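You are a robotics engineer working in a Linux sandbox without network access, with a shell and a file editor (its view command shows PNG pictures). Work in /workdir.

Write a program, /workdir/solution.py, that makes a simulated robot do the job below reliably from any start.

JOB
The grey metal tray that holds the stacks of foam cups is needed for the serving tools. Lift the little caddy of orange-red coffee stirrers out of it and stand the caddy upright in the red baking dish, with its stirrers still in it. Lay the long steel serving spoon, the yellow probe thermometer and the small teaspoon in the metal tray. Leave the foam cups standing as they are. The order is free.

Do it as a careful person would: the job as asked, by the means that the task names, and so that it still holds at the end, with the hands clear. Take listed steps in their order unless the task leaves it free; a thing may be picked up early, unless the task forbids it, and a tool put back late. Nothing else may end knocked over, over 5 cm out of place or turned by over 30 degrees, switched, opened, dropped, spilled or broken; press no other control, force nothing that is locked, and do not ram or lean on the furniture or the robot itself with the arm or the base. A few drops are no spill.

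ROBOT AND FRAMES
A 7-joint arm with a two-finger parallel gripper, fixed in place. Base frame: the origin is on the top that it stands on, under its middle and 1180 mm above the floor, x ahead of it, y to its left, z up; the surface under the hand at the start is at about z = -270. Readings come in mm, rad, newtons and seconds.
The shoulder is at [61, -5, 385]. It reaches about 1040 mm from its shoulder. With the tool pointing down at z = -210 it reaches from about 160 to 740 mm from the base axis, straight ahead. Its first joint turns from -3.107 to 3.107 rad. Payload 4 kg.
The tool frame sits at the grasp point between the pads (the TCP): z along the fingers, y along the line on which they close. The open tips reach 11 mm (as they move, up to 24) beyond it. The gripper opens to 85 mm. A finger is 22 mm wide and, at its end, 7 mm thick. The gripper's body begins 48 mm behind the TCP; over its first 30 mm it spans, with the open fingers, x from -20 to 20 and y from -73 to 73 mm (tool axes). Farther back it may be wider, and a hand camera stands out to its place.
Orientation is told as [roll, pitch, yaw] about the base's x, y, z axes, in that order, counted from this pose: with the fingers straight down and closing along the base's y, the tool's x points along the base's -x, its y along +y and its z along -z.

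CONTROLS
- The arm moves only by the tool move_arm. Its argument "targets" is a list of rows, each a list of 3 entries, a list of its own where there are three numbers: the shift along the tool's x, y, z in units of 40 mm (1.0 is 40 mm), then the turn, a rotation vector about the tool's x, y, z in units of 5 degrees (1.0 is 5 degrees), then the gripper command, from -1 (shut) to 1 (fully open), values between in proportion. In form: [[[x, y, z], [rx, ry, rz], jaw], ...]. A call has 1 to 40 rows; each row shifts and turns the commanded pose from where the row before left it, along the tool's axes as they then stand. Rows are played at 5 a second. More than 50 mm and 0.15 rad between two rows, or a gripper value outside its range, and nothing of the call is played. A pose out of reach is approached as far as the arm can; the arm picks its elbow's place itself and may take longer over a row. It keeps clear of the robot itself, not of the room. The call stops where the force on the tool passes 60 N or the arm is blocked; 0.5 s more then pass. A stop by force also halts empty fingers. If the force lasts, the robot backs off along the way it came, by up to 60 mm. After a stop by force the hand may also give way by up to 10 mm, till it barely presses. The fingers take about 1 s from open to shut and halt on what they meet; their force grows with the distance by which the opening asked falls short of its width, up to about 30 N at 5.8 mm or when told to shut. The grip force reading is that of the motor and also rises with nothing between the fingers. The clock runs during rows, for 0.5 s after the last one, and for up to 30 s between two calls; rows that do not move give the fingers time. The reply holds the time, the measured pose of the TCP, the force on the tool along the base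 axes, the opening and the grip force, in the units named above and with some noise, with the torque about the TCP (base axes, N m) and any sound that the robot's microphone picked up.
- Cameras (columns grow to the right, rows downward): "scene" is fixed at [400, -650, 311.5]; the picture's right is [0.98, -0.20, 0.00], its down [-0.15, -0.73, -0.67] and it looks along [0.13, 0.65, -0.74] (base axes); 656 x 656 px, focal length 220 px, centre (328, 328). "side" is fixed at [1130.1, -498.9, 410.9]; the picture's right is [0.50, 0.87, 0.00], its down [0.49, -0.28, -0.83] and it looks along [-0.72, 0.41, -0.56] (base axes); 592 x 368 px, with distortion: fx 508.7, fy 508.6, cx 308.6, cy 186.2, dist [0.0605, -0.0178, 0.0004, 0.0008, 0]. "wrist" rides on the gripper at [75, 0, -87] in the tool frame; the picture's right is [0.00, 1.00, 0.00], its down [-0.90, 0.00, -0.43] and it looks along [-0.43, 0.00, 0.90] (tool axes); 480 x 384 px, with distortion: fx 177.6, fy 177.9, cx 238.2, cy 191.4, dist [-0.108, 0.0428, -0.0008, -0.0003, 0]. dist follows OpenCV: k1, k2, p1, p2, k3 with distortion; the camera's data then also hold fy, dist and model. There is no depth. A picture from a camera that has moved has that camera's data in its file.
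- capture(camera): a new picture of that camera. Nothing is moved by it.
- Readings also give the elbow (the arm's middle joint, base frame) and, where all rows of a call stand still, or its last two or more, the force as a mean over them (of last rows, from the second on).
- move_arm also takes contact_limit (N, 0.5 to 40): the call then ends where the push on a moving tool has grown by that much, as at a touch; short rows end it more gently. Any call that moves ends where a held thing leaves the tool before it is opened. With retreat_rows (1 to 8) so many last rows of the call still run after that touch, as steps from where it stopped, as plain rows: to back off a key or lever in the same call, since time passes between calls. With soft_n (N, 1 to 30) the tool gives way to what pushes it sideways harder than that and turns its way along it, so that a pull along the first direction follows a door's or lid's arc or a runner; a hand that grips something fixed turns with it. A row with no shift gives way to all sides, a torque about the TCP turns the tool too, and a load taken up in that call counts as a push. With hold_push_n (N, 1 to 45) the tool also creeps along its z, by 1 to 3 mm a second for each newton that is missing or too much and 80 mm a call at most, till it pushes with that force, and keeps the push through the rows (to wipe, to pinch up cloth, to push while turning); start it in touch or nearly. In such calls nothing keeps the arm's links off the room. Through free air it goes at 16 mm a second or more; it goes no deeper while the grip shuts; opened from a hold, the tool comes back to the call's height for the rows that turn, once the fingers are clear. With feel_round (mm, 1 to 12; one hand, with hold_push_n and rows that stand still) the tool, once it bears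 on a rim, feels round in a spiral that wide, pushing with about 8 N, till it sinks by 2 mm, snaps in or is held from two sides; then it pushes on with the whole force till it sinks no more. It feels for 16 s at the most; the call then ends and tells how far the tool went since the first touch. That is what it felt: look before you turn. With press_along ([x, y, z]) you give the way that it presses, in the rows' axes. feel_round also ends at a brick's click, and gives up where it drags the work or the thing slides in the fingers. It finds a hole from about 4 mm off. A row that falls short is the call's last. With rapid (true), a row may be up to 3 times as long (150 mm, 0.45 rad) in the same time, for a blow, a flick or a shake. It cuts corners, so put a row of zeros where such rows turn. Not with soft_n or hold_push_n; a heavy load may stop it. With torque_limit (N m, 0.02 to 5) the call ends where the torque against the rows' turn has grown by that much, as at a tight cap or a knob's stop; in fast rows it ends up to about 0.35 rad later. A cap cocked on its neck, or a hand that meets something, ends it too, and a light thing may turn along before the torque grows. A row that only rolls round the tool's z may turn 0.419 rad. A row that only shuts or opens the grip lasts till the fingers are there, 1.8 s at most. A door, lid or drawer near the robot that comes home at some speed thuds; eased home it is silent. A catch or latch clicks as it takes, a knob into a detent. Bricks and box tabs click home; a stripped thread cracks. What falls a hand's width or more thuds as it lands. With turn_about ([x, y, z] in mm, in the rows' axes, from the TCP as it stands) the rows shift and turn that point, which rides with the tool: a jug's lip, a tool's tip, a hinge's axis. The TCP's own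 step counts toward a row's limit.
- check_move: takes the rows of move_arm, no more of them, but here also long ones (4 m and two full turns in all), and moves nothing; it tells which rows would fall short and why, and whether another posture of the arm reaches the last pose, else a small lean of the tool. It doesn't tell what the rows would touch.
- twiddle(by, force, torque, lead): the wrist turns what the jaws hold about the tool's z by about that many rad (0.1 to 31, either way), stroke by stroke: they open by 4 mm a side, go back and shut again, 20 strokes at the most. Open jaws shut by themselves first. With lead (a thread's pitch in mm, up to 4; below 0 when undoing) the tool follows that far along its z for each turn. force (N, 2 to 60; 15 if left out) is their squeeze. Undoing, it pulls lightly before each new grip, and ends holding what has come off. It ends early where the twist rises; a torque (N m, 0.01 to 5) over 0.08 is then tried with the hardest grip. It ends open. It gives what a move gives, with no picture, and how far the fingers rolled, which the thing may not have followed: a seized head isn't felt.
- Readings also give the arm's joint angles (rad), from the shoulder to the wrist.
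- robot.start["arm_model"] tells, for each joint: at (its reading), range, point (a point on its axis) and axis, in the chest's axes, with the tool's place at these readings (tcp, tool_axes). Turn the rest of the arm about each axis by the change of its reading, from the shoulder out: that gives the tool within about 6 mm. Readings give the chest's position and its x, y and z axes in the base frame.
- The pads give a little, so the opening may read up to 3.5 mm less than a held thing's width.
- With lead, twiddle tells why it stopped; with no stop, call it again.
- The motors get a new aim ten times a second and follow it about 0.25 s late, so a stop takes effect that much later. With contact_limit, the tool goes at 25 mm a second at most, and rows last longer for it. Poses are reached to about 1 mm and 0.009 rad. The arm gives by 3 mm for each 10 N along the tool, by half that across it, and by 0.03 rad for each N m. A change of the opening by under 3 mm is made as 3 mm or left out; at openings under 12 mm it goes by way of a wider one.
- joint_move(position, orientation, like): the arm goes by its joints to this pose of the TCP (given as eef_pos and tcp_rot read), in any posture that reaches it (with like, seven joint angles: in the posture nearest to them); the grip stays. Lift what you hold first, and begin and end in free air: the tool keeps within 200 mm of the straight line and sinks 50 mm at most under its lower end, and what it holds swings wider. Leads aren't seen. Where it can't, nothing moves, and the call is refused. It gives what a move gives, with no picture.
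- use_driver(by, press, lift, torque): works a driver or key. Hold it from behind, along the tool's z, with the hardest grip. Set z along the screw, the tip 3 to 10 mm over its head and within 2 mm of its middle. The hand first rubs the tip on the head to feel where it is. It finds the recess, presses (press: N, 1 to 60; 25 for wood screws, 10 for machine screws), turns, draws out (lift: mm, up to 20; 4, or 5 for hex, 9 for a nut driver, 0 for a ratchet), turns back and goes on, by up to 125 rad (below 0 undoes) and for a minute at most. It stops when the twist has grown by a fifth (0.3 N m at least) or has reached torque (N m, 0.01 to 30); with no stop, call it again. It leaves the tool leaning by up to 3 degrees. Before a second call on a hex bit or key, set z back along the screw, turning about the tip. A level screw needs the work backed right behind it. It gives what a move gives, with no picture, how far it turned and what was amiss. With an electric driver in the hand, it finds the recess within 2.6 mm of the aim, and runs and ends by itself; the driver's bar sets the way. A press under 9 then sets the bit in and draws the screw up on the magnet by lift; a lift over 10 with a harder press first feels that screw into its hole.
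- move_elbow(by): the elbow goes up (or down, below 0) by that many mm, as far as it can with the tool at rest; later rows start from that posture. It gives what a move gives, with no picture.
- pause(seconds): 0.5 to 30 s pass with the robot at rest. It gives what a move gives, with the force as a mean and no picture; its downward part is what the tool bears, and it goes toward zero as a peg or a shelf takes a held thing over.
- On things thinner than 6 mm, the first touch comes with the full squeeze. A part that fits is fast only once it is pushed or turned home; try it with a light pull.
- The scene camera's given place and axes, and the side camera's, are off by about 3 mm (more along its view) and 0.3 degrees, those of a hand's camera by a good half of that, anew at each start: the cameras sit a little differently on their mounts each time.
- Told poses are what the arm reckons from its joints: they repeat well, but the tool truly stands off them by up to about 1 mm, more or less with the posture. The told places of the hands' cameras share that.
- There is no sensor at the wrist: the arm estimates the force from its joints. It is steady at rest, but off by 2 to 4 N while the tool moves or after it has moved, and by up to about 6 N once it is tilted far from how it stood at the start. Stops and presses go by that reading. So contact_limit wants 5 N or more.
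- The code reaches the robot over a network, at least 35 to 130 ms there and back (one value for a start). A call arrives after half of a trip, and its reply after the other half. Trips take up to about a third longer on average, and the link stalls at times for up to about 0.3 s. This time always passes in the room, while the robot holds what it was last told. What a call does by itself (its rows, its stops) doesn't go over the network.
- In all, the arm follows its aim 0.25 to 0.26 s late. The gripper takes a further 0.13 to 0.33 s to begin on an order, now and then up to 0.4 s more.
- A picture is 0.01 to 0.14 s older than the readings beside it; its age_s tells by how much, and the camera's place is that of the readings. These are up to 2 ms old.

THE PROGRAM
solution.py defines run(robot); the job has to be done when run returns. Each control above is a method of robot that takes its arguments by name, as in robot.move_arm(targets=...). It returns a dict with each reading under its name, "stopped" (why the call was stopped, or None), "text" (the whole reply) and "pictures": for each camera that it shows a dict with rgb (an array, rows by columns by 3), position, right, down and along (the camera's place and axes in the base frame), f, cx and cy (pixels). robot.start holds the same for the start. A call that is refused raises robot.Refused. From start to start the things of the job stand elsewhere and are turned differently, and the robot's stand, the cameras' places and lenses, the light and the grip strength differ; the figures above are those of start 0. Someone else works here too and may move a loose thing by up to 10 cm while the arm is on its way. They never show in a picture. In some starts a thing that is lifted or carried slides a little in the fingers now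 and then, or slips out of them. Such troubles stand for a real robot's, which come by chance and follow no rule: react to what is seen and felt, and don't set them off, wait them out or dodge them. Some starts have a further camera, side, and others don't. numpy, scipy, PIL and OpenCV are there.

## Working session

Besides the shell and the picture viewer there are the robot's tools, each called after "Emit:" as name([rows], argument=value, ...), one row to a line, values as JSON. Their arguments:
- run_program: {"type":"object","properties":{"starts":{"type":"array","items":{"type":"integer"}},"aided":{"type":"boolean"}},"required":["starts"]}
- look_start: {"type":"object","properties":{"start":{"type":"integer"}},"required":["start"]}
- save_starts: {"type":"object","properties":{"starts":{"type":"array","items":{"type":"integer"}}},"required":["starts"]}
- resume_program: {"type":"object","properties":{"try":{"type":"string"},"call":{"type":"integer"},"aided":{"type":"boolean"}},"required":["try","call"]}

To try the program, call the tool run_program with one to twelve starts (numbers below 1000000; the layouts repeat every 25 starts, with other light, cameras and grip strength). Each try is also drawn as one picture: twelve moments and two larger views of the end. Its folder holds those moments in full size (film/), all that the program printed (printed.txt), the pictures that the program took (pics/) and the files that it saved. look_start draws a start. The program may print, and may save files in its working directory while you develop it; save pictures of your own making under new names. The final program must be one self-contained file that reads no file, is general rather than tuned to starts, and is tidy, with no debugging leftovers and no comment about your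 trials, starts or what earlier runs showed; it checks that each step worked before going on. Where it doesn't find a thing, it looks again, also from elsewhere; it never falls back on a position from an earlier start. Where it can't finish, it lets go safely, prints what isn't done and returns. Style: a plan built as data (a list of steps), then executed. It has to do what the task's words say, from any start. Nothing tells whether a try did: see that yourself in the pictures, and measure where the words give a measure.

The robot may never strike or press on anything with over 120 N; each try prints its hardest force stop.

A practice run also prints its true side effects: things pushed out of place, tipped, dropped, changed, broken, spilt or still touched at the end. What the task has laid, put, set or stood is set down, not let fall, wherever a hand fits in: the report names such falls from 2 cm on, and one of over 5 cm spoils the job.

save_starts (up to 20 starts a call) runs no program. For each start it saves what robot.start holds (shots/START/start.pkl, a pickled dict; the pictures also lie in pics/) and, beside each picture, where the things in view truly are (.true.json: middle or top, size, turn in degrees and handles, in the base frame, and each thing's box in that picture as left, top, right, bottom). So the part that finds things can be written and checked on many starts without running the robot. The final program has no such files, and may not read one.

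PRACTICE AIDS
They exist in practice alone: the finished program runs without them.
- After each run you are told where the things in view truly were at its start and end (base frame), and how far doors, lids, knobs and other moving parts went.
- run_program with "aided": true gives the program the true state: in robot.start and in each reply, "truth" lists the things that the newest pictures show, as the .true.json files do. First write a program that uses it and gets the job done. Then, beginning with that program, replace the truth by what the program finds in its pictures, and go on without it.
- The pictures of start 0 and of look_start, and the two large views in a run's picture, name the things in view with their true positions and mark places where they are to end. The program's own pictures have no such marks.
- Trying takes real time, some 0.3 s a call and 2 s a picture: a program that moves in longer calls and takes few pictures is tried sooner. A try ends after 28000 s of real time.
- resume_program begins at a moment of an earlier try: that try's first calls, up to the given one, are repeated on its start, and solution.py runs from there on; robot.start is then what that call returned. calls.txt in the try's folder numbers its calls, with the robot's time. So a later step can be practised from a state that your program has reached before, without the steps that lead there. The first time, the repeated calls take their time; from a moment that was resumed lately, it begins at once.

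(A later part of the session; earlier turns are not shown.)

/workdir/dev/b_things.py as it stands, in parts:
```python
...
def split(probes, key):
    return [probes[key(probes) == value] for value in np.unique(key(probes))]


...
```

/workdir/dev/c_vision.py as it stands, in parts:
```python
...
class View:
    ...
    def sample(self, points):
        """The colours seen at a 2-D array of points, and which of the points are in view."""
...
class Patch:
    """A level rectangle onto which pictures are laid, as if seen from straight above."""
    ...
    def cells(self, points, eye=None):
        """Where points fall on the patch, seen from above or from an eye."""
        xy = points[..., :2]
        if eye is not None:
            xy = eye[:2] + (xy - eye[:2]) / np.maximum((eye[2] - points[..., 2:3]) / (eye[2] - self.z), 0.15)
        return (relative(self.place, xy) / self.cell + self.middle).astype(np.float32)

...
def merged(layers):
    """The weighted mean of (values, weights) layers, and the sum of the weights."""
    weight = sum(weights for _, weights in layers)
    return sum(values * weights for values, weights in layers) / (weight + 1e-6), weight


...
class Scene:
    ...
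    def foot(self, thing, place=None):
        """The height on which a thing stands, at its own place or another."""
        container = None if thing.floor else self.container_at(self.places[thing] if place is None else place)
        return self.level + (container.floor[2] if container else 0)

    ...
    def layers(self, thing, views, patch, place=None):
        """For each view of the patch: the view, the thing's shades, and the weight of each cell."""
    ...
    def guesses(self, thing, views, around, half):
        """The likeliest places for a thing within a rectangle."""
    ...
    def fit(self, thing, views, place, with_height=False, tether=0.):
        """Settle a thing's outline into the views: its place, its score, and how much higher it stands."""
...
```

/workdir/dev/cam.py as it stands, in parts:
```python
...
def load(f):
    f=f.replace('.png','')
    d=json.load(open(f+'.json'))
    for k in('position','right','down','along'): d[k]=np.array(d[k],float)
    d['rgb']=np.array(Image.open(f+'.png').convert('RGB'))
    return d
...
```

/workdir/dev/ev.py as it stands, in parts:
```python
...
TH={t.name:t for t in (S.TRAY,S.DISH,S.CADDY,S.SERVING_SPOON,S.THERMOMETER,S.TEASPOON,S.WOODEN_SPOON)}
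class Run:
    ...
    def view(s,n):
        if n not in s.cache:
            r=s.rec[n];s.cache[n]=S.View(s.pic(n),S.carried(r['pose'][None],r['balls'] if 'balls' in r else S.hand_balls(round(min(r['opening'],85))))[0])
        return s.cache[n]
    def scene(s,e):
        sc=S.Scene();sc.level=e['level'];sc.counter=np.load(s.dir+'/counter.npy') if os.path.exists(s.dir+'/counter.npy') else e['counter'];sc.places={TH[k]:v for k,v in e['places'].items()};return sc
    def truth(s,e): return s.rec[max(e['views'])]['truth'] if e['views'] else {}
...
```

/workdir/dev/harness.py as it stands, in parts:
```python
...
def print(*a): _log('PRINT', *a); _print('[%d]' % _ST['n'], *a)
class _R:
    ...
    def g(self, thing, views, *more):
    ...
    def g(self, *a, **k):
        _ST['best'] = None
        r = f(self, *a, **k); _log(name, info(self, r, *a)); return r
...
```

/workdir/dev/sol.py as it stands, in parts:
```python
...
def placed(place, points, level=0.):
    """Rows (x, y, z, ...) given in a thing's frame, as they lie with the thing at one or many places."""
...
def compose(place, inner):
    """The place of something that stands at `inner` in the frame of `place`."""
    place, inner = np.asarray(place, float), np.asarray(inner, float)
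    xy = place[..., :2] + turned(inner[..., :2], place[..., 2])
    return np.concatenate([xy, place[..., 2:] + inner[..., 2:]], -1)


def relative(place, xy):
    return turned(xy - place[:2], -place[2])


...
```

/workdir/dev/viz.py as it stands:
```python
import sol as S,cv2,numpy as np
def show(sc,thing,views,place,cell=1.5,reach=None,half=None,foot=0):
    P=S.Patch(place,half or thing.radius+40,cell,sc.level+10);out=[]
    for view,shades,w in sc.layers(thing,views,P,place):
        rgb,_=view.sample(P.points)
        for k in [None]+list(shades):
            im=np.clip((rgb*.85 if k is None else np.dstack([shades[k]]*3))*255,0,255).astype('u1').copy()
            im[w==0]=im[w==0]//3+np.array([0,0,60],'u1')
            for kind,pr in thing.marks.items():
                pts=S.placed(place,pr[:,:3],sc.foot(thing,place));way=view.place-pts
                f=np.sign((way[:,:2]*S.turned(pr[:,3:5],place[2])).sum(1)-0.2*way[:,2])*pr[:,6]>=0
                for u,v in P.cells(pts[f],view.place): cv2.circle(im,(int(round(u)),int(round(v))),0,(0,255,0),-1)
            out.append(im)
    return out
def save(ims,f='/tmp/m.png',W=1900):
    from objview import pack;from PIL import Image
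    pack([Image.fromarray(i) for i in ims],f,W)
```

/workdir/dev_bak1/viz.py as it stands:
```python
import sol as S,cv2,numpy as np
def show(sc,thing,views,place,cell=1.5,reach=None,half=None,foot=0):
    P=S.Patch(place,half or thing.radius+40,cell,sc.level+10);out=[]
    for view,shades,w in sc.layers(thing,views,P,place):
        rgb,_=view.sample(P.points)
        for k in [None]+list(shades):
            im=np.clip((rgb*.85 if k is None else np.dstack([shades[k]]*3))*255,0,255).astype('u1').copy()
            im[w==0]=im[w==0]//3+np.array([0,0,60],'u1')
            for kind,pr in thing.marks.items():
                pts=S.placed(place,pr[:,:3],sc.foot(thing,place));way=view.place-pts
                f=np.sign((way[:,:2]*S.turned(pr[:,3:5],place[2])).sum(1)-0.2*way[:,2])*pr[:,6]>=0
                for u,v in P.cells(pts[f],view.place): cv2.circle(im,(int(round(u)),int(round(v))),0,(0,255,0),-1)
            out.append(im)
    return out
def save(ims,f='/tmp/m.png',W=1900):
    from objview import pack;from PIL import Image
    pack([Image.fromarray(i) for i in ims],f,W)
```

View /tmp/m.png

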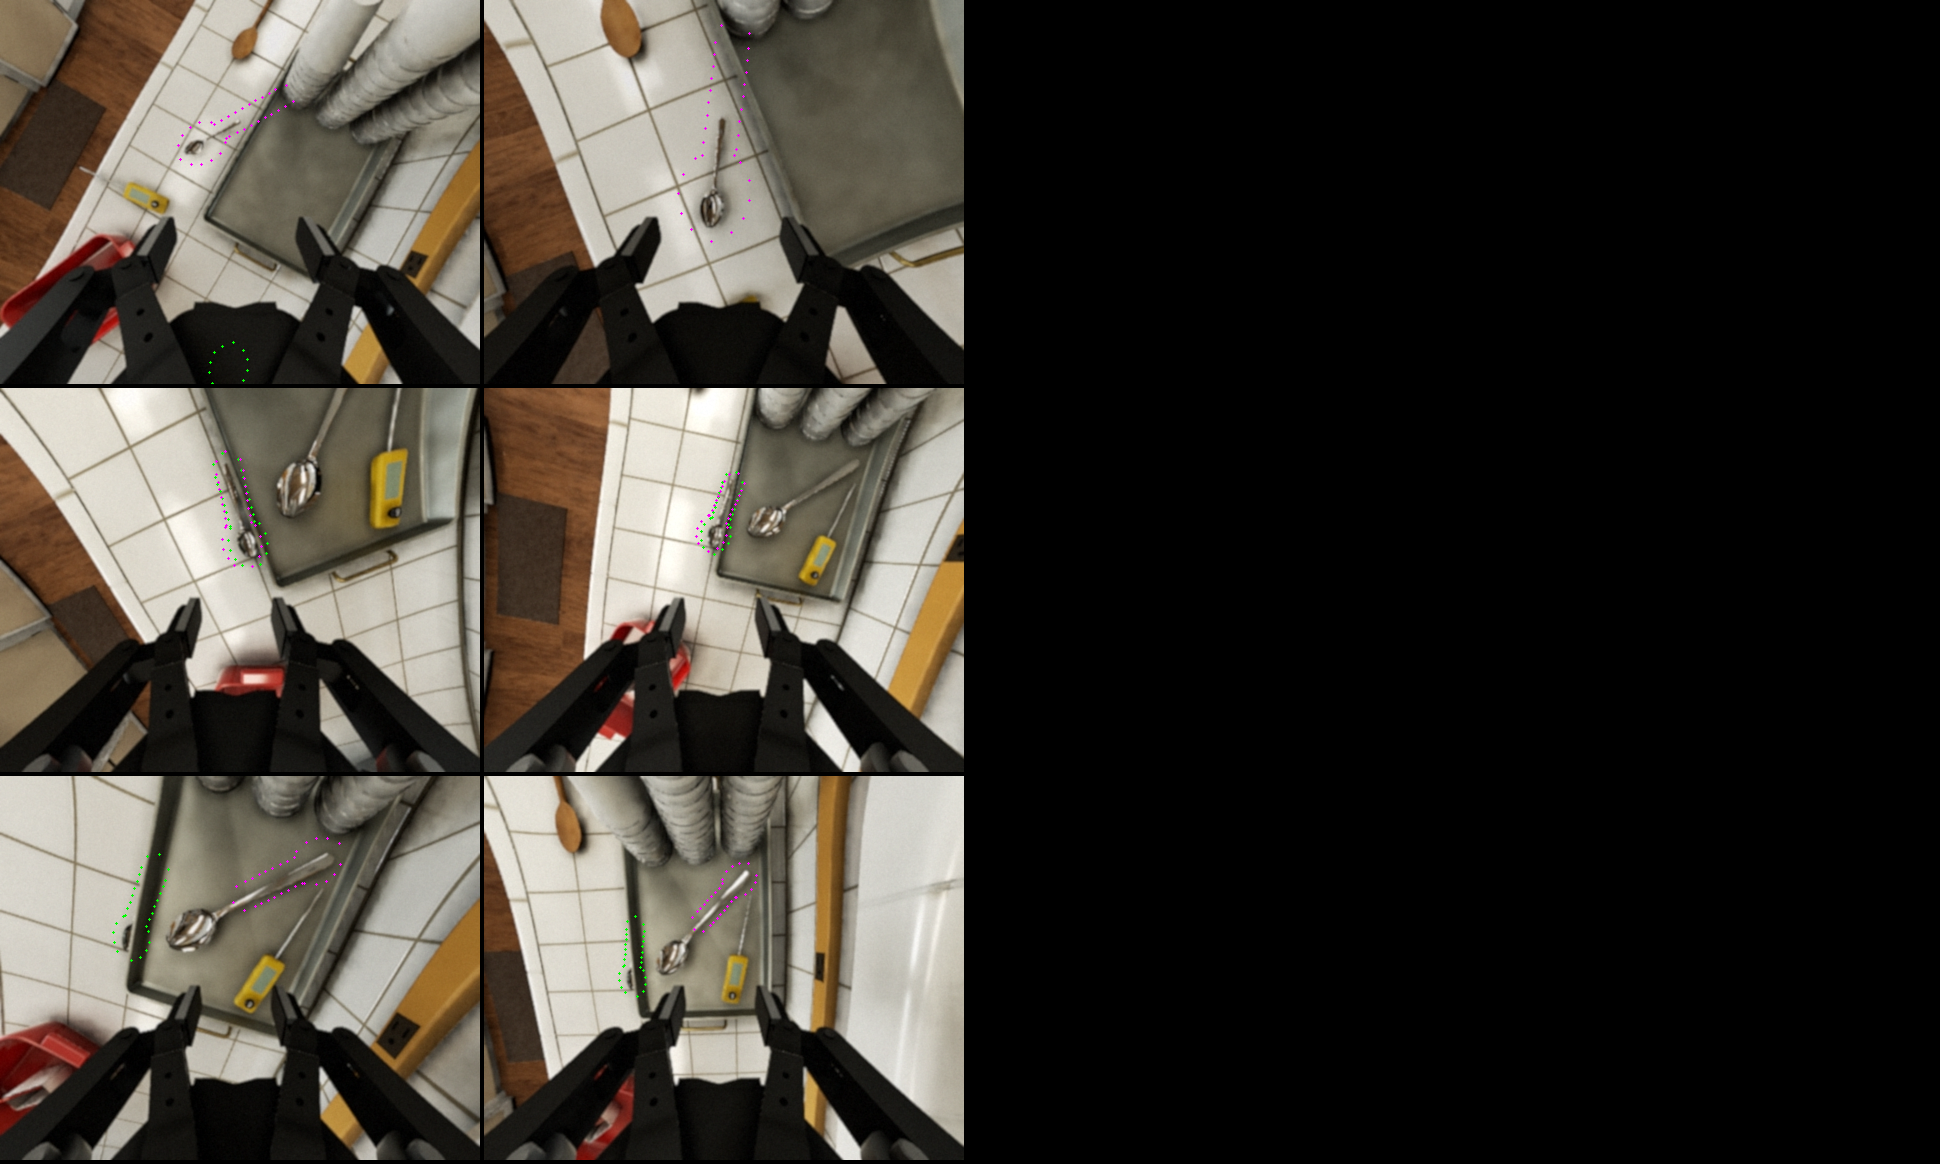

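```bash
cd /workdir/dev; grep -nE "BAD|search|update|PRINT|MOVED|pick_up" ../runs/013_start146/log.txt | cut -c1-150; cat > x2.py <<'E'
from ev import *
import viz,cv2,sys
# x2.py run thing op k: shade maps round the believed place after an event
R=Run(sys.argv[1]);th=[t for k,t in TH.items() if sys.argv[2] in k][0]
ev=[e for e in R.ev if e['op']==sys.argv[3] and e['thing']==th.name];e=ev[int(sys.argv[4])];sc=R.scene(e)
nxt=R.ev[min([i for i,x in enumerate(R.ev) if x is e][0]+1,len(R.ev)-1)];F=nxt['places'].get(th.name)
if sys.argv[5:]: F=R.truth(e)[th.name]
V=[R.view(n) for n in e['views']];print(list(e['places']),sc.fit(th,V,F))
P=S.Patch((*F[:2],sc.counter[2]),160,0.8,sc.level+10);L=sc.layers(th,V,P);ims=[]
for v,sh,w in L:
    b=np.dstack([list(sh.values())[0]*255]*3);b[w==0]=(0,0,90);rgb=np.clip(v.sample(P.points)[0]*220,0,255)
    b=b.astype('u1').copy()
    for u,w_ in P.cells(S.placed(F,np.vstack([p for _,p in th.marks])[:,:3],sc.foot(th,F)),v.place): cv2.circle(b,(int(u),int(w_)),1,(255,0,255),-1)
    ims.append(np.hstack([rgb.astype('u1'),b]))
viz.save(ims,W=1700)
E
rm -f /tmp/m.png; python3 x2.py 013_start121 tea update 5
```

```text
26:[21 27s] search metal tray 8 r 0.39 score 0.39 err (3.0 -0.7 -0.0) tz (3.0, 0) 3.1s 
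27:[21 27s] search stirrer caddy 7 r 0.24 score 0.24 err (2.0 -0.8 -0.5) tz (27.0, 0) 2.7s 
28:[21 27s] search probe thermometer 7 r 0.23 score 0.23 err (-1.7 -0.5 1.4) tz (10.0, 0) 3.9s 
29:[21 27s] search wooden spoon 7 r 0.54 score 0.54 err None tz None 4.6s 
30:[21 27s] search serving spoon 7 r 0.22 score 0.22 err (626.9 108.2 135.8) tz (11.0, 0) 6.7s BAD
31:[21 27s] search teaspoon 7 r 0.11 score 0.11 err (328.2 202.0 12.2) tz (7.0, 0) 7.1s BAD
35:[25 61s] update stirrer caddy 1 r 0.45 score 0.45 err (2.6 1.5 -0.5) tz (27.0, 0) 0.5s 
42:[31 73s] pick_up stirrer caddy (0 3 41)(4.71 0.30 0.00)
55:[45 95s] update stirrer caddy 1 r 0.43 score 0.43 err (2.1 0.5 -0.5) tz (28.0, 0) 0.5s 
61:[52 103s] update serving spoon 1 r 0.27 score 0.27 err (625.4 108.1 134.8) tz (11.0, 0) 1.3s BAD
64:[55 109s] update serving spoon 2 r 0.27 score 0.27 err (627.9 107.8 135.2) tz (11.0, 0) 1.7s BAD
67:[58 116s] update serving spoon 2 r 0.26 score 0.26 err (628.6 107.0 134.6) tz (11.0, 0) 1.8s BAD
70:[61 124s] update serving spoon 2 r 0.27 score 0.27 err (627.9 109.2 136.7) tz (11.0, 0) 1.7s BAD
73:[64 130s] still_there serving spoon 1 r 0.00 score 0.00 err (627.9 109.2 136.7) tz (11.0, 0) 0.1s  MOVED
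74:[64 130s] PRINT serving spoon: the serving spoon is no longer where it was
78:[68 136s] update serving spoon 1 r 0.27 score 0.27 err (554.1 139.7 127.0) tz (11.0, 0) 1.3s BAD
80:[70 140s] update serving spoon 2 r 0.26 score 0.26 err (569.8 126.3 138.0) tz (11.0, 0) 1.8s BAD
83:[73 147s] update serving spoon 2 r 0.26 score 0.26 err (568.5 125.9 137.1) tz (11.0, 0) 1.8s BAD
86:[76 154s] update serving spoon 2 r 0.27 score 0.27 err (566.3 123.4 136.5) tz (11.0, 0) 1.7s BAD
91:[81 166s] still_there serving spoon 1 r 0.00 score 0.06 err (566.9 124.6 136.5) tz (11.0, 0) 0.1s  MOVED
92:[81 166s] PRINT serving spoon: the serving spoon is no longer where it was
105:[97 194s] update serving spoon 1 r 0.26 score 0.26 err (541.8 150.5 137.6) tz (11.0, 0) 1.4s BAD
107:[99 199s] update serving spoon 2 r 0.26 score 0.26 err (568.4 125.4 137.2) tz (11.0, 0) 1.8s BAD
110:[102 206s] update serving spoon 2 r 0.26 score 0.26 err (568.8 124.7 137.1) tz (11.0, 0) 1.7s BAD
113:[105 214s] update serving spoon 2 r 0.25 score 0.25 err (570.1 127.3 137.4) tz (11.0, 0) 1.7s BAD
121:[111 227s] PRINT serving spoon: the fingers do not hold the serving spoon
131:[121 242s] update serving spoon 1 r 0.18 score 0.18 err (570.2 127.4 137.3) tz (11.0, 0) 1.2s BAD
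133:[123 246s] update serving spoon 2 r 0.21 score 0.21 err (570.2 127.4 137.3) tz (11.0, 0) 1.7s BAD
135:[125 250s] update serving spoon 2 r 0.21 score 0.21 err (545.9 160.8 120.4) tz (11.0, 0) 1.5s BAD
139:[129 256s] update serving spoon 2 r 0.18 score 0.18 err (545.9 160.8 120.4) tz (11.0, 0) 1.6s BAD
146:[138 269s] search probe thermometer 3 r 0.31 score 0.31 err (-2.4 3.5 -2.0) tz (10.0, 0) 2.5s 
147:[138 269s] search serving spoon 3 r 0.27 score 0.27 err (5.1 4.5 -1.0) tz (11.0, 0) 4.3s 
148:[138 269s] search teaspoon 3 r 0.46 score 0.46 err (0.7 -2.3 0.7) tz (7.0, 13) 4.5s 
152:[142 287s] update serving spoon 1 r 0.46 score 0.46 err (6.0 0.8 -0.0) tz (11.0, 0) 1.3s 
165:[153 308s] pick_up serving spoon (20 3 30)(0.00 -0.30 -0.17)
184:[173 343s] update serving spoon 1 r 0.57 score 0.57 err (5.2 -0.8 0.4) tz (15.0, 0) 1.3s 
190:[180 350s] update probe thermometer 1 r 0.56 score 0.56 err (-3.2 -1.9 -0.1) tz (10.0, 0) 0.7s 
201:[189 369s] pick_up probe thermometer (51 -0 26)(3.14 0.20 0.00)
214:[203 391s] update probe thermometer 1 r 0.49 score 0.49 err (-0.4 -2.4 -0.2) tz (14.0, 0) 0.8s 
219:[209 397s] update teaspoon 1 r 0.52 score 0.52 err (1.3 -2.6 0.7) tz (7.0, 13) 1.2s 
229:[217 412s] PRINT teaspoon: stopped in row 7: the held thing left the tool; the commanded pose is now the measured one
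234:[222 419s] update teaspoon 1 r 0.59 score 0.59 err (-0.2 -1.7 -0.3) tz (7.0, 0) 1.1s 
244:[230 434s] pick_up teaspoon (7 1 29)(3.14 0.40 0.07)
255:[242 452s] update teaspoon 1 r 0.58 score 0.58 err (0.8 -1.5 -1.9) tz (11.0, 18) 1.2s 
264:[251 464s] PRINT The job is done.
['baking dish', 'metal tray', 'stirrer caddy', 'wooden spoon', 'probe thermometer', 'serving spoon', 'teaspoon'] (array([ 6.86806976e+02,  5.84349645e+02, -1.85102541e-02]), 0.29625578080850135, np.float64(0.0))
```

View /tmp/m.png

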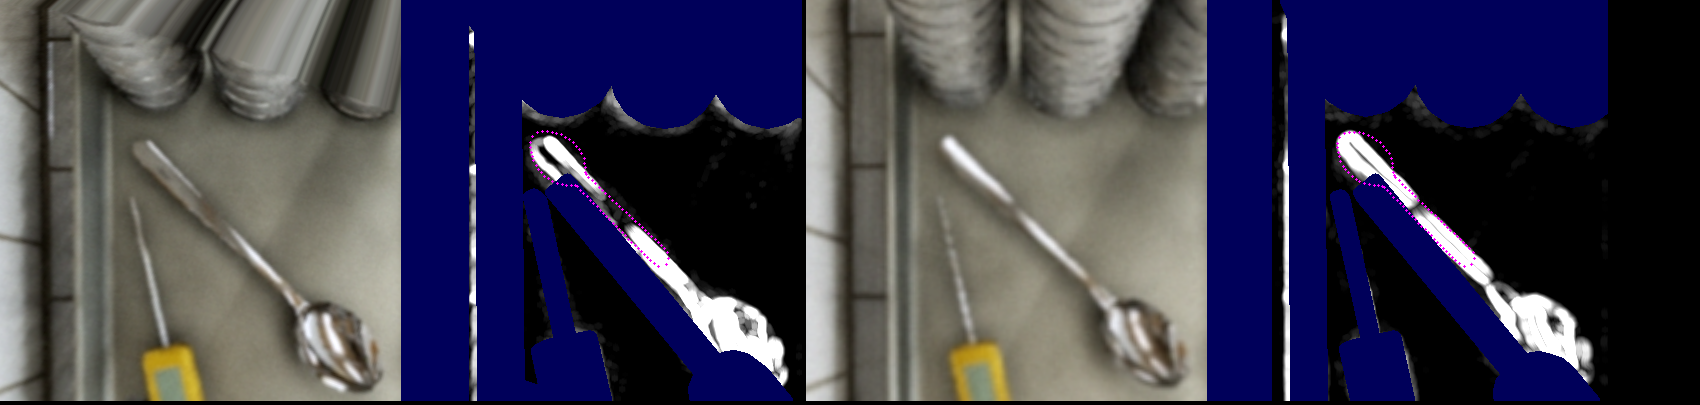

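```bash
cd /workdir/dev; python3 - <<'E'
from ev import *
R=Run('013_start121')
for n,r in R.rec.items():
    t=r['truth']
    print(n,r['cam'],*[(k[:4],np.round(t[k][:2]).tolist(),round(np.degrees(t[k][2]))) for k in ('serving spoon','teaspoon','probe thermometer') if k in t],r['hold'] and r['hold'][0])
for e in R.ev[-14:]: print(e['op'],e['thing'],e['views'],np.round(e['places'].get('serving spoon',0),2))
E
```

```text
1 scene ('serv', [309.0, 121.0], 61) ('teas', [458.0, 704.0], -164) ('prob', [237.0, 652.0], -39) None
3 wrist ('serv', [309.0, 121.0], 61) ('teas', [458.0, 704.0], -164) ('prob', [237.0, 652.0], -39) None
6 wrist ('serv', [309.0, 121.0], 61) ('teas', [458.0, 704.0], -164) ('prob', [237.0, 652.0], -39) None
9 wrist ('serv', [309.0, 121.0], 61) ('teas', [458.0, 704.0], -164) ('prob', [237.0, 652.0], -39) None
12 wrist ('serv', [309.0, 121.0], 61) ('teas', [458.0, 704.0], -164) ('prob', [237.0, 652.0], -39) None
14 wrist ('serv', [309.0, 121.0], 61) ('teas', [458.0, 704.0], -164) ('prob', [237.0, 652.0], -39) None
17 wrist ('serv', [309.0, 121.0], 61) ('teas', [458.0, 704.0], -164) ('prob', [237.0, 652.0], -39) None
19 wrist ('serv', [309.0, 121.0], 61) ('teas', [458.0, 704.0], -164) ('prob', [237.0, 652.0], -39) None
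23 wrist ('serv', [309.0, 121.0], 61) ('teas', [458.0, 704.0], -164) ('prob', [237.0, 652.0], -39) None
26 wrist ('serv', [309.0, 121.0], 61) ('teas', [458.0, 704.0], -164) ('prob', [237.0, 652.0], -39) None
35 wrist ('serv', [309.0, 121.0], 61) ('teas', [458.0, 704.0], -164) ('prob', [237.0, 652.0], -39) stirrer caddy
36 scene ('serv', [309.0, 121.0], 61) ('teas', [458.0, 704.0], -164) ('prob', [237.0, 652.0], -39) stirrer caddy
42 wrist ('serv', [309.0, 121.0], 61) ('teas', [458.0, 704.0], -164) ('prob', [237.0, 652.0], -39) None
43 wrist ('serv', [309.0, 121.0], 61) ('teas', [458.0, 704.0], -164) ('prob', [237.0, 652.0], -39) None
44 scene ('serv', [309.0, 121.0], 61) ('teas', [458.0, 704.0], -164) ('prob', [237.0, 652.0], -39) None
49 wrist ('serv', [309.0, 121.0], 61) ('teas', [458.0, 704.0], -164) ('prob', [237.0, 652.0], -39) None
52 wrist ('serv', [309.0, 121.0], 61) ('teas', [458.0, 704.0], -164) ('prob', [237.0, 652.0], -39) None
55 wrist ('serv', [309.0, 121.0], 61) ('teas', [458.0, 704.0], -164) ('prob', [237.0, 652.0], -39) None
58 wrist ('serv', [309.0, 121.0], 61) ('teas', [458.0, 704.0], -164) ('prob', [237.0, 652.0], -39) None
61 wrist ('serv', [309.0, 121.0], 61) ('teas', [458.0, 704.0], -164) ('prob', [237.0, 652.0], -39) None
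65 wrist ('serv', [309.0, 121.0], 61) ('teas', [458.0, 704.0], -164) ('prob', [237.0, 652.0], -39) None
67 wrist ('serv', [309.0, 121.0], 61) ('teas', [458.0, 704.0], -164) ('prob', [237.0, 652.0], -39) None
70 wrist ('serv', [309.0, 121.0], 61) ('teas', [458.0, 704.0], -164) ('prob', [237.0, 652.0], -39) None
87 wrist ('serv', [309.0, 121.0], 61) ('teas', [474.0, 640.0], -141) ('prob', [237.0, 652.0], -39) None
89 wrist ('serv', [309.0, 121.0], 61) ('teas', [474.0, 640.0], -141) ('prob', [237.0, 652.0], -39) None
92 wrist ('serv', [309.0, 121.0], 61) ('teas', [474.0, 640.0], -141) ('prob', [237.0, 652.0], -39) None
94 wrist ('serv', [309.0, 121.0], 61) ('teas', [474.0, 640.0], -141) ('prob', [237.0, 652.0], -39) None
97 wrist ('serv', [309.0, 121.0], 61) ('teas', [474.0, 640.0], -141) ('prob', [237.0, 652.0], -39) None
101 wrist ('serv', [309.0, 121.0], 61) ('teas', [474.0, 640.0], -141) ('prob', [237.0, 652.0], -39) None
108 wrist ('serv', [309.0, 121.0], 61) ('teas', [474.0, 640.0], -141) ('prob', [237.0, 652.0], -39) None
121 wrist ('serv', [589.0, 555.0], -174) ('teas', [474.0, 640.0], -141) ('prob', [237.0, 652.0], -39) serving spoon
122 scene ('serv', [589.0, 555.0], -174) ('teas', [474.0, 640.0], -141) ('prob', [237.0, 652.0], -39) serving spoon
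131 wrist ('serv', [589.0, 554.0], -174) ('teas', [474.0, 640.0], -141) ('prob', [237.0, 652.0], -39) None
132 wrist ('serv', [589.0, 554.0], -174) ('teas', [474.0, 640.0], -141) ('prob', [237.0, 652.0], -39) None
133 scene ('serv', [589.0, 554.0], -174) ('teas', [474.0, 640.0], -141) ('prob', [237.0, 652.0], -39) None
138 wrist ('serv', [589.0, 554.0], -174) ('teas', [474.0, 640.0], -141) ('prob', [237.0, 652.0], -39) None
143 wrist ('serv', [589.0, 554.0], -174) ('teas', [474.0, 640.0], -141) ('prob', [237.0, 652.0], -39) None
154 wrist ('serv', [589.0, 554.0], -174) ('teas', [474.0, 640.0], -141) ('prob', [638.0, 487.0], -147) probe thermometer
155 scene ('serv', [589.0, 554.0], -174) ('teas', [474.0, 640.0], -141) ('prob', [638.0, 487.0], -147) probe thermometer
161 wrist ('serv', [628.0, 578.0], -178) ('teas', [474.0, 640.0], -141) ('prob', [638.0, 487.0], -147) None
162 wrist ('serv', [628.0, 578.0], -178) ('teas', [474.0, 640.0], -141) ('prob', [638.0, 487.0], -147) None
163 scene ('serv', [628.0, 578.0], -178) ('teas', [474.0, 640.0], -141) ('prob', [638.0, 487.0], -147) None
166 wrist ('serv', [628.0, 578.0], -178) ('teas', [474.0, 640.0], -141) ('prob', [638.0, 487.0], -147) None
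169 wrist ('serv', [628.0, 578.0], -178) ('teas', [474.0, 640.0], -141) ('prob', [638.0, 487.0], -147) None
172 wrist ('serv', [628.0, 578.0], -178) ('teas', [474.0, 640.0], -141) ('prob', [638.0, 487.0], -147) None
176 wrist ('serv', [628.0, 578.0], -178) ('teas', [474.0, 640.0], -141) ('prob', [638.0, 487.0], -147) None
180 wrist ('serv', [628.0, 578.0], -178) ('teas', [474.0, 640.0], -141) ('prob', [638.0, 487.0], -147) None
183 wrist ('serv', [628.0, 578.0], -178) ('teas', [474.0, 640.0], -141) ('prob', [638.0, 487.0], -147) None
186 wrist ('serv', [628.0, 578.0], -178) ('teas', [474.0, 640.0], -141) ('prob', [638.0, 487.0], -147) None
192 wrist ('serv', [628.0, 578.0], -178) ('teas', [474.0, 640.0], -141) ('prob', [638.0, 487.0], -147) None
194 wrist ('serv', [628.0, 578.0], -178) ('teas', [474.0, 640.0], -141) ('prob', [638.0, 487.0], -147) None
196 wrist ('serv', [628.0, 578.0], -178) ('teas', [474.0, 640.0], -141) ('prob', [638.0, 487.0], -147) None
197 wrist ('serv', [628.0, 578.0], -178) ('teas', [474.0, 640.0], -141) ('prob', [638.0, 487.0], -147) None
198 scene ('serv', [628.0, 578.0], -178) ('teas', [474.0, 640.0], -141) ('prob', [638.0, 487.0], -147) None
204 wrist ('serv', [628.0, 578.0], -178) ('teas', [474.0, 640.0], -141) ('prob', [638.0, 487.0], -147) None
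update probe thermometer [138] [583.53 555.99  -3.04]
confirm probe thermometer [143] [583.53 555.99  -3.04]
confirm metal tray [154, 155] [583.53 555.99  -3.04]
update probe thermometer [161] [583.53 555.99  -3.04]
confirm metal tray [162, 163] [583.53 555.99  -3.04]
update teaspoon [166] [583.53 555.99  -3.04]
update teaspoon [166, 169] [583.53 555.99  -3.04]
update teaspoon [169, 172] [583.53 555.99  -3.04]
update teaspoon [172, 176] [583.53 555.99  -3.04]
search teaspoon [180, 183, 186] [583.53 555.99  -3.04]
update teaspoon [192] [583.53 555.99  -3.04]
update teaspoon [192, 194] [583.53 555.99  -3.04]
update teaspoon [194, 196] [583.53 555.99  -3.04]
confirm metal tray [197, 198] [583.53 555.99  -3.04]
```

```bash
cd /workdir/runs; for f in 0{07,08,09,10,11,12,13}*/log.txt; do if grep -q "PRINT.*left the tool\|PRINT.*do not hold" $f; then echo "== $f"; grep -B3 "PRINT.*left the tool\|PRINT.*do not hold" $f | cut -c1-110 | grep -v "^--" | awk '{print}' | sed -e 's/F (.*q ([^)]*)//' | cut -c1-100; fi; done | head -120; ls | wc -l; ls -d 0*/ | cut -c1-3 | uniq -c
```

```text
== 008_start26/log.txt
[70 158s] move 3  (745 328 27)(1.21 0.30 0.00) w 38.1   
[70 158s] pick_up probe thermometer (43 0 27)(0.00 0.30 0.00)
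[71 160s] move 20  (757 283 62)(1.05 0.30 0.00) w 0.0  stopped in 
[71 160s] PRINT probe thermometer: stopped in row 6: the held thing left the tool; the commanded pos
[101 214s] move 3  (681 263 27)(1.71 0.30 -0.00) w 6.4   
[101 214s] pick_up teaspoon (6 -0 28)(3.14 0.30 0.00)
[102 219s] move 35  (697 168 80)(1.02 0.30 0.00) w 0.0  stopped i
[102 219s] PRINT teaspoon: stopped in row 13: the held thing left the tool; the commanded pose is no
[114 238s] move 3  (716 218 27)(0.95 0.30 -0.00) w 6.4   
[114 238s] pick_up teaspoon (6 -0 28)(3.14 0.30 0.00)
[115 242s] move 21  (722 64 80)(0.37 0.30 0.00) w 0.0  stopped in
[115 242s] PRINT teaspoon: stopped in row 12: the held thing left the tool; the commanded pose is no
== 008_start35/log.txt
[42 106s] move 3  (-18 334 27)(0.40 0.30 0.00) w 9.7   
[42 106s] pick_up serving spoon (9 0 28)(0.00 0.30 0.00)
[43 110s] move 40  (20 353 99)(0.41 0.30 0.00) w 0.0  stopped in
[43 110s] PRINT serving spoon: stopped in row 7: the held thing left the tool; the commanded pose is
== 008_start44/log.txt
[50 123s] move 3  (363 404 -245)(1.27 0.01 -0.01) w 9.5   
[50 123s] pick_up serving spoon (15 0 26)(0.00 -0.00 0.00)
[51 128s] move 40  (363 404 -163)(1.27 -0.00 -0.00) w 0.0  stopped i
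[51 128s] PRINT serving spoon: stopped in row 5: the held thing left the tool; the commanded pose is
[100 222s] move 3  (646 -251 -243)(-1.56 0.20 -0.01) w 6.5   
[100 222s] pick_up teaspoon (-4 0 28)(0.00 0.20 0.00)
[101 225s] move 23  (548 -278 -206)(-1.59 0.20 -0.00) w 0.0  stop
[101 225s] PRINT teaspoon: stopped in row 8: the held thing left the tool; the commanded pose is now
== 011_start77/log.txt
[152 269s] move 2  (541 -148 -245)(-0.96 0.00 0.00) w 30.4   
[153 271s] move 3  (541 -148 -245)(-0.96 0.00 0.00) w 6.3   
[154 273s] move 6  (543 -147 -205)(-0.96 0.00 -0.00) w 0.0  stop
[154 273s] PRINT teaspoon: stopped in row 6: the held thing left the tool; the commanded pose is now
== 011_start81/log.txt
[80 150s] move 7  (360 278 -205)(0.90 -0.00 0.00) w 9.2   
[80 150s] pick_up serving spoon (15 0 26)(0.00 -0.00 0.00)
[81 153s] hop 0.08 (360 278 -171)(0.90 -0.00 0.00) w 0.0  the held
[81 153s] PRINT serving spoon: the held thing left the tool; the commanded pose is now the measured 
[123 219s] move 3  (602 -216 -245)(-2.06 -0.10 -0.00) w 61.6   
[124 221s] move 3  (602 -216 -245)(-2.06 -0.10 -0.00) w 38.0   
[125 223s] move 7  (602 -216 -205)(-2.06 -0.10 -0.00) w 3.7  sto
[125 223s] PRINT probe thermometer: stopped in row 7: the held thing left the tool; the commanded po
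[167 290s] pick_up teaspoon (-2 -3 29)(0.00 0.10 0.15)
[168 292s] hop 0.50 (602 -224 -199)(-1.71 0.10 0.10) w 6.4   
[169 294s] hop 0.30 (517 -222 -198)(-1.67 0.10 0.08) w 0.0  the h
[169 294s] PRINT teaspoon: the held thing left the tool; the commanded pose is now the measured one
== 011_start87/log.txt
[146 253s] move 2  (558 -160 -244)(-1.05 -0.00 0.00) w 30.1   
[147 255s] move 3  (558 -160 -244)(-1.05 -0.00 0.00) w 6.5   
[148 256s] move 6  (559 -160 -205)(-1.05 0.00 -0.00) w 0.0  stop
[148 256s] PRINT teaspoon: stopped in row 6: the held thing left the tool; the commanded pose is now
== 012_start118/log.txt
[123 225s] move 3  (668 -352 -244)(-0.87 0.30 0.00) w 62.8   
[124 226s] move 3  (668 -352 -243)(-0.87 0.30 0.00) w 38.0   
[125 228s] move 6  (668 -352 -210)(-0.87 0.30 0.00) w 0.0  stopped
[125 228s] PRINT probe thermometer: stopped in row 5: the held thing left the tool; the commanded po
== 012_start120/log.txt
[76 141s] move 6  (312 557 -204)(0.09 -0.00 -0.00) w 8.7   
[76 141s] pick_up serving spoon (15 0 26)(0.00 -0.00 0.00)
[77 145s] hop 0.00 (312 557 -204)(0.09 -0.00 -0.00) w 0.0  the he
[77 145s] PRINT serving spoon: the held thing left the tool; the commanded pose is now the measured 
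[97 180s] hop 0.36 (515 -72 -145)(-0.28 -0.00 -0.00) w 2.3   
[98 181s] hop 0.23 (551 -178 -145)(-0.34 -0.00 0.00) w 2.3   
[99 182s] hop 0.11 (551 -178 -193)(-0.34 -0.00 0.00) w 2.3   
[99 182s] PRINT serving spoon: the fingers do not hold the serving spoon
[123 223s] move 7  (304 556 -204)(-0.20 -0.00 0.00) w 9.2   
[123 223s] pick_up serving spoon (15 0 26)(0.00 -0.00 0.00)
[124 228s] hop 0.14 (304 555 -145)(-0.20 -0.00 0.00) w 0.0  the h
[124 228s] PRINT serving spoon: the held thing left the tool; the commanded pose is now the measured
== 012_start76/log.txt
[129 250s] move 2  (681 262 28)(1.72 0.41 -0.00) w 29.9   
[130 252s] move 3  (681 262 28)(1.72 0.41 -0.00) w 6.5   
[131 253s] move 7  (681 262 64)(1.71 0.39 -0.00) w 0.0  stopped in
[131 253s] PRINT teaspoon: stopped in row 6: the held thing left the tool; the commanded pose is now
== 013_start121/log.txt
[79 166s] pick_up serving spoon (26 2 29)(3.14 0.60 0.09)
[80 169s] hop 0.26 (464 691 69)(0.31 0.60 0.09) w 8.4   
[81 170s] hop 0.07 (492 664 69)(0.32 0.60 0.07) w 0.0  the held thi
[81 170s] PRINT serving spoon: the held thing left the tool; the commanded pose is now the measured 
== 013_start146/log.txt
[109 224s] touched 5.3 level -0.5
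[110 225s] move 2  (454 674 28)(0.32 0.40 -0.01) w 38.1   
[111 227s] move 3  (454 677 33)(0.32 0.41 0.00) w 2.4   
[111 227s] PRINT serving spoon: the fingers do not hold the serving spoon
[215 409s] move 2  (404 675 29)(0.03 0.40 0.07) w 30.0   
[216 411s] move 3  (404 675 28)(0.03 0.40 0.07) w 6.3   
[217 412s] move 7  (403 675 69)(0.03 0.40 0.07) w 0.0  stopped in 
[217 412s] PRINT teaspoon: stopped in row 7: the held thing left the tool; the commanded pose is now
61
      1 003
      1 004
      1 005
     10 006
      1 007
     10 008
      1 009
      4 010
     12 011
     12 012
      8 013grep: 009*/log.txt: No such file or directory
```

```bash
cd /workdir/dev; cat > e3.py <<'E'
# cross tests: each spoon's outline on the true places of both spoons, without masks; bowl fill
import os;os.environ['OMP_NUM_THREADS']=os.environ['OPENBLAS_NUM_THREADS']='1'
from ev import *
import sys,cv2,collections,multiprocessing as mp
cv2.setNumThreads(1)
SP=(S.SERVING_SPOON,S.TEASPOON)
def fill(sc,th,V,place):
    middle,_,_,hx,hy=th.blocks[-1,:5]
    patch=S.Patch((*S.compose(place,(middle,0,0))[:2],sc.counter[2]),110,1.4,sc.foot(th,place)+12)
    L=sc.layers(th,V,patch)
    if not L: return 0,0
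    b,w=S.merged([(s['busy'],w) for _,s,w in L])
    r=np.linalg.norm((S.relative(place,patch.points[...,:2])-(middle,0))/(hx,hy),axis=-1)
    m=lambda k:(b*k*(w>0)).sum()/((k*(w>0)).sum()+1e-6)
    return m(r<0.95),m((r>1.45)&(r<1.9))
def one(name):
    R=Run(name);out=[]
    for e in R.ev:
        th=TH[e['thing']]
        if e['op'] not in('update','search') or th not in SP or not e['views']: continue
        T=R.truth(e).get(th.name)
        if T is None or (e['op']=='update' and np.hypot(*(e['places'][th.name]-T)[:2])>100): continue
        sc=R.scene(e);V=[R.view(n) for n in e['views']]
        if any(np.hypot(*(R.rec[n]['truth'].get(th.name,T)-T)[:2])>5 for n in e['views']): continue
        ot=SP[th is SP[0]];To=R.truth(e).get(ot.name)
        if To is not None: sc.places[ot]=To
        p,q,_=sc.fit(th,V,T);f=fill(sc,th,V,p)
        sc.places.pop(th,None)
        G=[sc.fit(ot,V,g)[:2] for g in sc.guesses(ot,V,T[:2],100)]
        G=[g for g in G if To is None or np.hypot(*(g[0]-To)[:2])>70]
        G=[(g[1],*fill(sc,ot,V,g[0]),g[0]) for g in G]
        out.append(dict(run=name,n=e['views'][-1],op=e['op'],th=th.name,q=q,f=f,G=G,T=T))
    return out
if __name__=='__main__':
    rs=[os.path.basename(os.path.dirname(f)) for p in sys.argv[1].split(',') for f in sorted(glob.glob(f'/workdir/runs/{p}/rec.pkl'))]
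    with mp.Pool(2) as pool: A=sum(pool.map(one,rs,1),[])
    pickle.dump(A,open('/tmp/e3.pkl','wb'))
E
time python3 e3.py '011*,012*,013*'; python3 - <<'E'
import pickle,numpy as np
A=pickle.load(open('/tmp/e3.pkl','rb'))
pc=lambda v:np.round(np.percentile(v,[0,5,25,50,75,95,100]),2)
for op in('update','search'):
  for th in('serving spoon','teaspoon'):
    L=[a for a in A if a['op']==op and a['th']==th];print(op,th,len(L))
    print('  true q',pc([a['q'] for a in L]),'fill',pc([a['f'][0] for a in L]),'ring',pc([a['f'][1] for a in L]))
    B=[max(a['G'],key=lambda g:g[0]) for a in L if a['G']]
    print('  other q',pc([b[0] for b in B]),'fill',pc([b[1] for b in B]),'ring',pc([b[2] for b in B]))
E
```

```text
update serving spoon 77
  true q [0.42 0.44 0.48 0.52 0.56 0.59 0.63] fill [0.72 0.77 0.86 0.92 0.94 0.96 0.97] ring [0.03 0.07 0.08 0.09 0.11 0.13 0.17]
  other q [0.25 0.3  0.33 0.38 0.4  0.43 0.44] fill [0.41 0.57 0.71 0.76 0.82 0.88 0.94] ring [0.1  0.16 0.21 0.26 0.3  0.35 0.56]
update teaspoon 77
  true q [0.18 0.4  0.55 0.58 0.61 0.65 0.69] fill [0.68 0.79 0.93 0.96 0.98 0.99 1.  ] ring [0.03 0.06 0.11 0.12 0.15 0.19 0.22]
  other q [0.09 0.16 0.19 0.22 0.25 0.28 0.33] fill [0.15 0.35 0.46 0.52 0.57 0.94 0.96] ring [0.04 0.04 0.06 0.07 0.1  0.22 0.28]
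search serving spoon 34
  true q [0.1  0.13 0.31 0.42 0.45 0.52 0.56] fill [0.39 0.47 0.58 0.71 0.78 0.86 0.89] ring [0.03 0.04 0.05 0.07 0.08 0.1  0.12]
  other q [0.13 0.14 0.21 0.26 0.34 0.36 0.39] fill [0.41 0.54 0.68 0.72 0.78 0.87 0.93] ring [0.13 0.13 0.17 0.25 0.27 0.4  0.53]
search teaspoon 35
  true q [0.16 0.22 0.38 0.41 0.47 0.54 0.56] fill [0.36 0.64 0.72 0.81 0.89 0.96 0.97] ring [0.03 0.05 0.07 0.09 0.12 0.13 0.15]
  other q [0.08 0.09 0.12 0.14 0.18 0.21 0.22] fill [0.1  0.2  0.31 0.33 0.4  0.51 0.54] ring [0.01 0.03 0.04 0.05 0.07 0.08 0.17]
real	6m12.264s
user	11m19.246s
sys	0m0.907s
```

```bash
cd /workdir/dev; python3 - <<'E'
import pickle,numpy as np
A=pickle.load(open('/tmp/e3.pkl','rb'))
for op in('update','search'):
  for th in('serving spoon','teaspoon'):
    L=[(a['q']-max(g[0] for g in a['G']),a) for a in A if a['op']==op and a['th']==th and a['G']];L.sort(key=lambda x:x[0])
    print(op,th,[(a['run'],a['n'],round(a['q'],2),round(a['q']-m,2)) for m,a in L[:5]])
E
```

```text
update serving spoon [('012_start76', 78, 0.44, 0.44), ('013_start126', 73, 0.47, 0.43), ('012_start120', 115, 0.5, 0.43), ('011_start77', 112, 0.48, 0.4), ('011_start88', 108, 0.46, 0.38)]
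update teaspoon [('013_start121', 172, 0.18, 0.19), ('013_start121', 169, 0.18, 0.19), ('013_start121', 166, 0.2, 0.19), ('013_start121', 176, 0.27, 0.21), ('012_start121', 143, 0.55, 0.31)]
search serving spoon [('013_start121', 19, 0.1, 0.14), ('013_start121', 97, 0.15, 0.17), ('012_start121', 24, 0.11, 0.13), ('013_start146', 21, 0.15, 0.15), ('012_start104', 20, 0.37, 0.34)]
search teaspoon [('013_start121', 186, 0.19, 0.17), ('013_start121', 97, 0.16, 0.08), ('011_start84', 39, 0.23, 0.08), ('013_start121', 19, 0.37, 0.19), ('012_start121', 24, 0.39, 0.19)]
```

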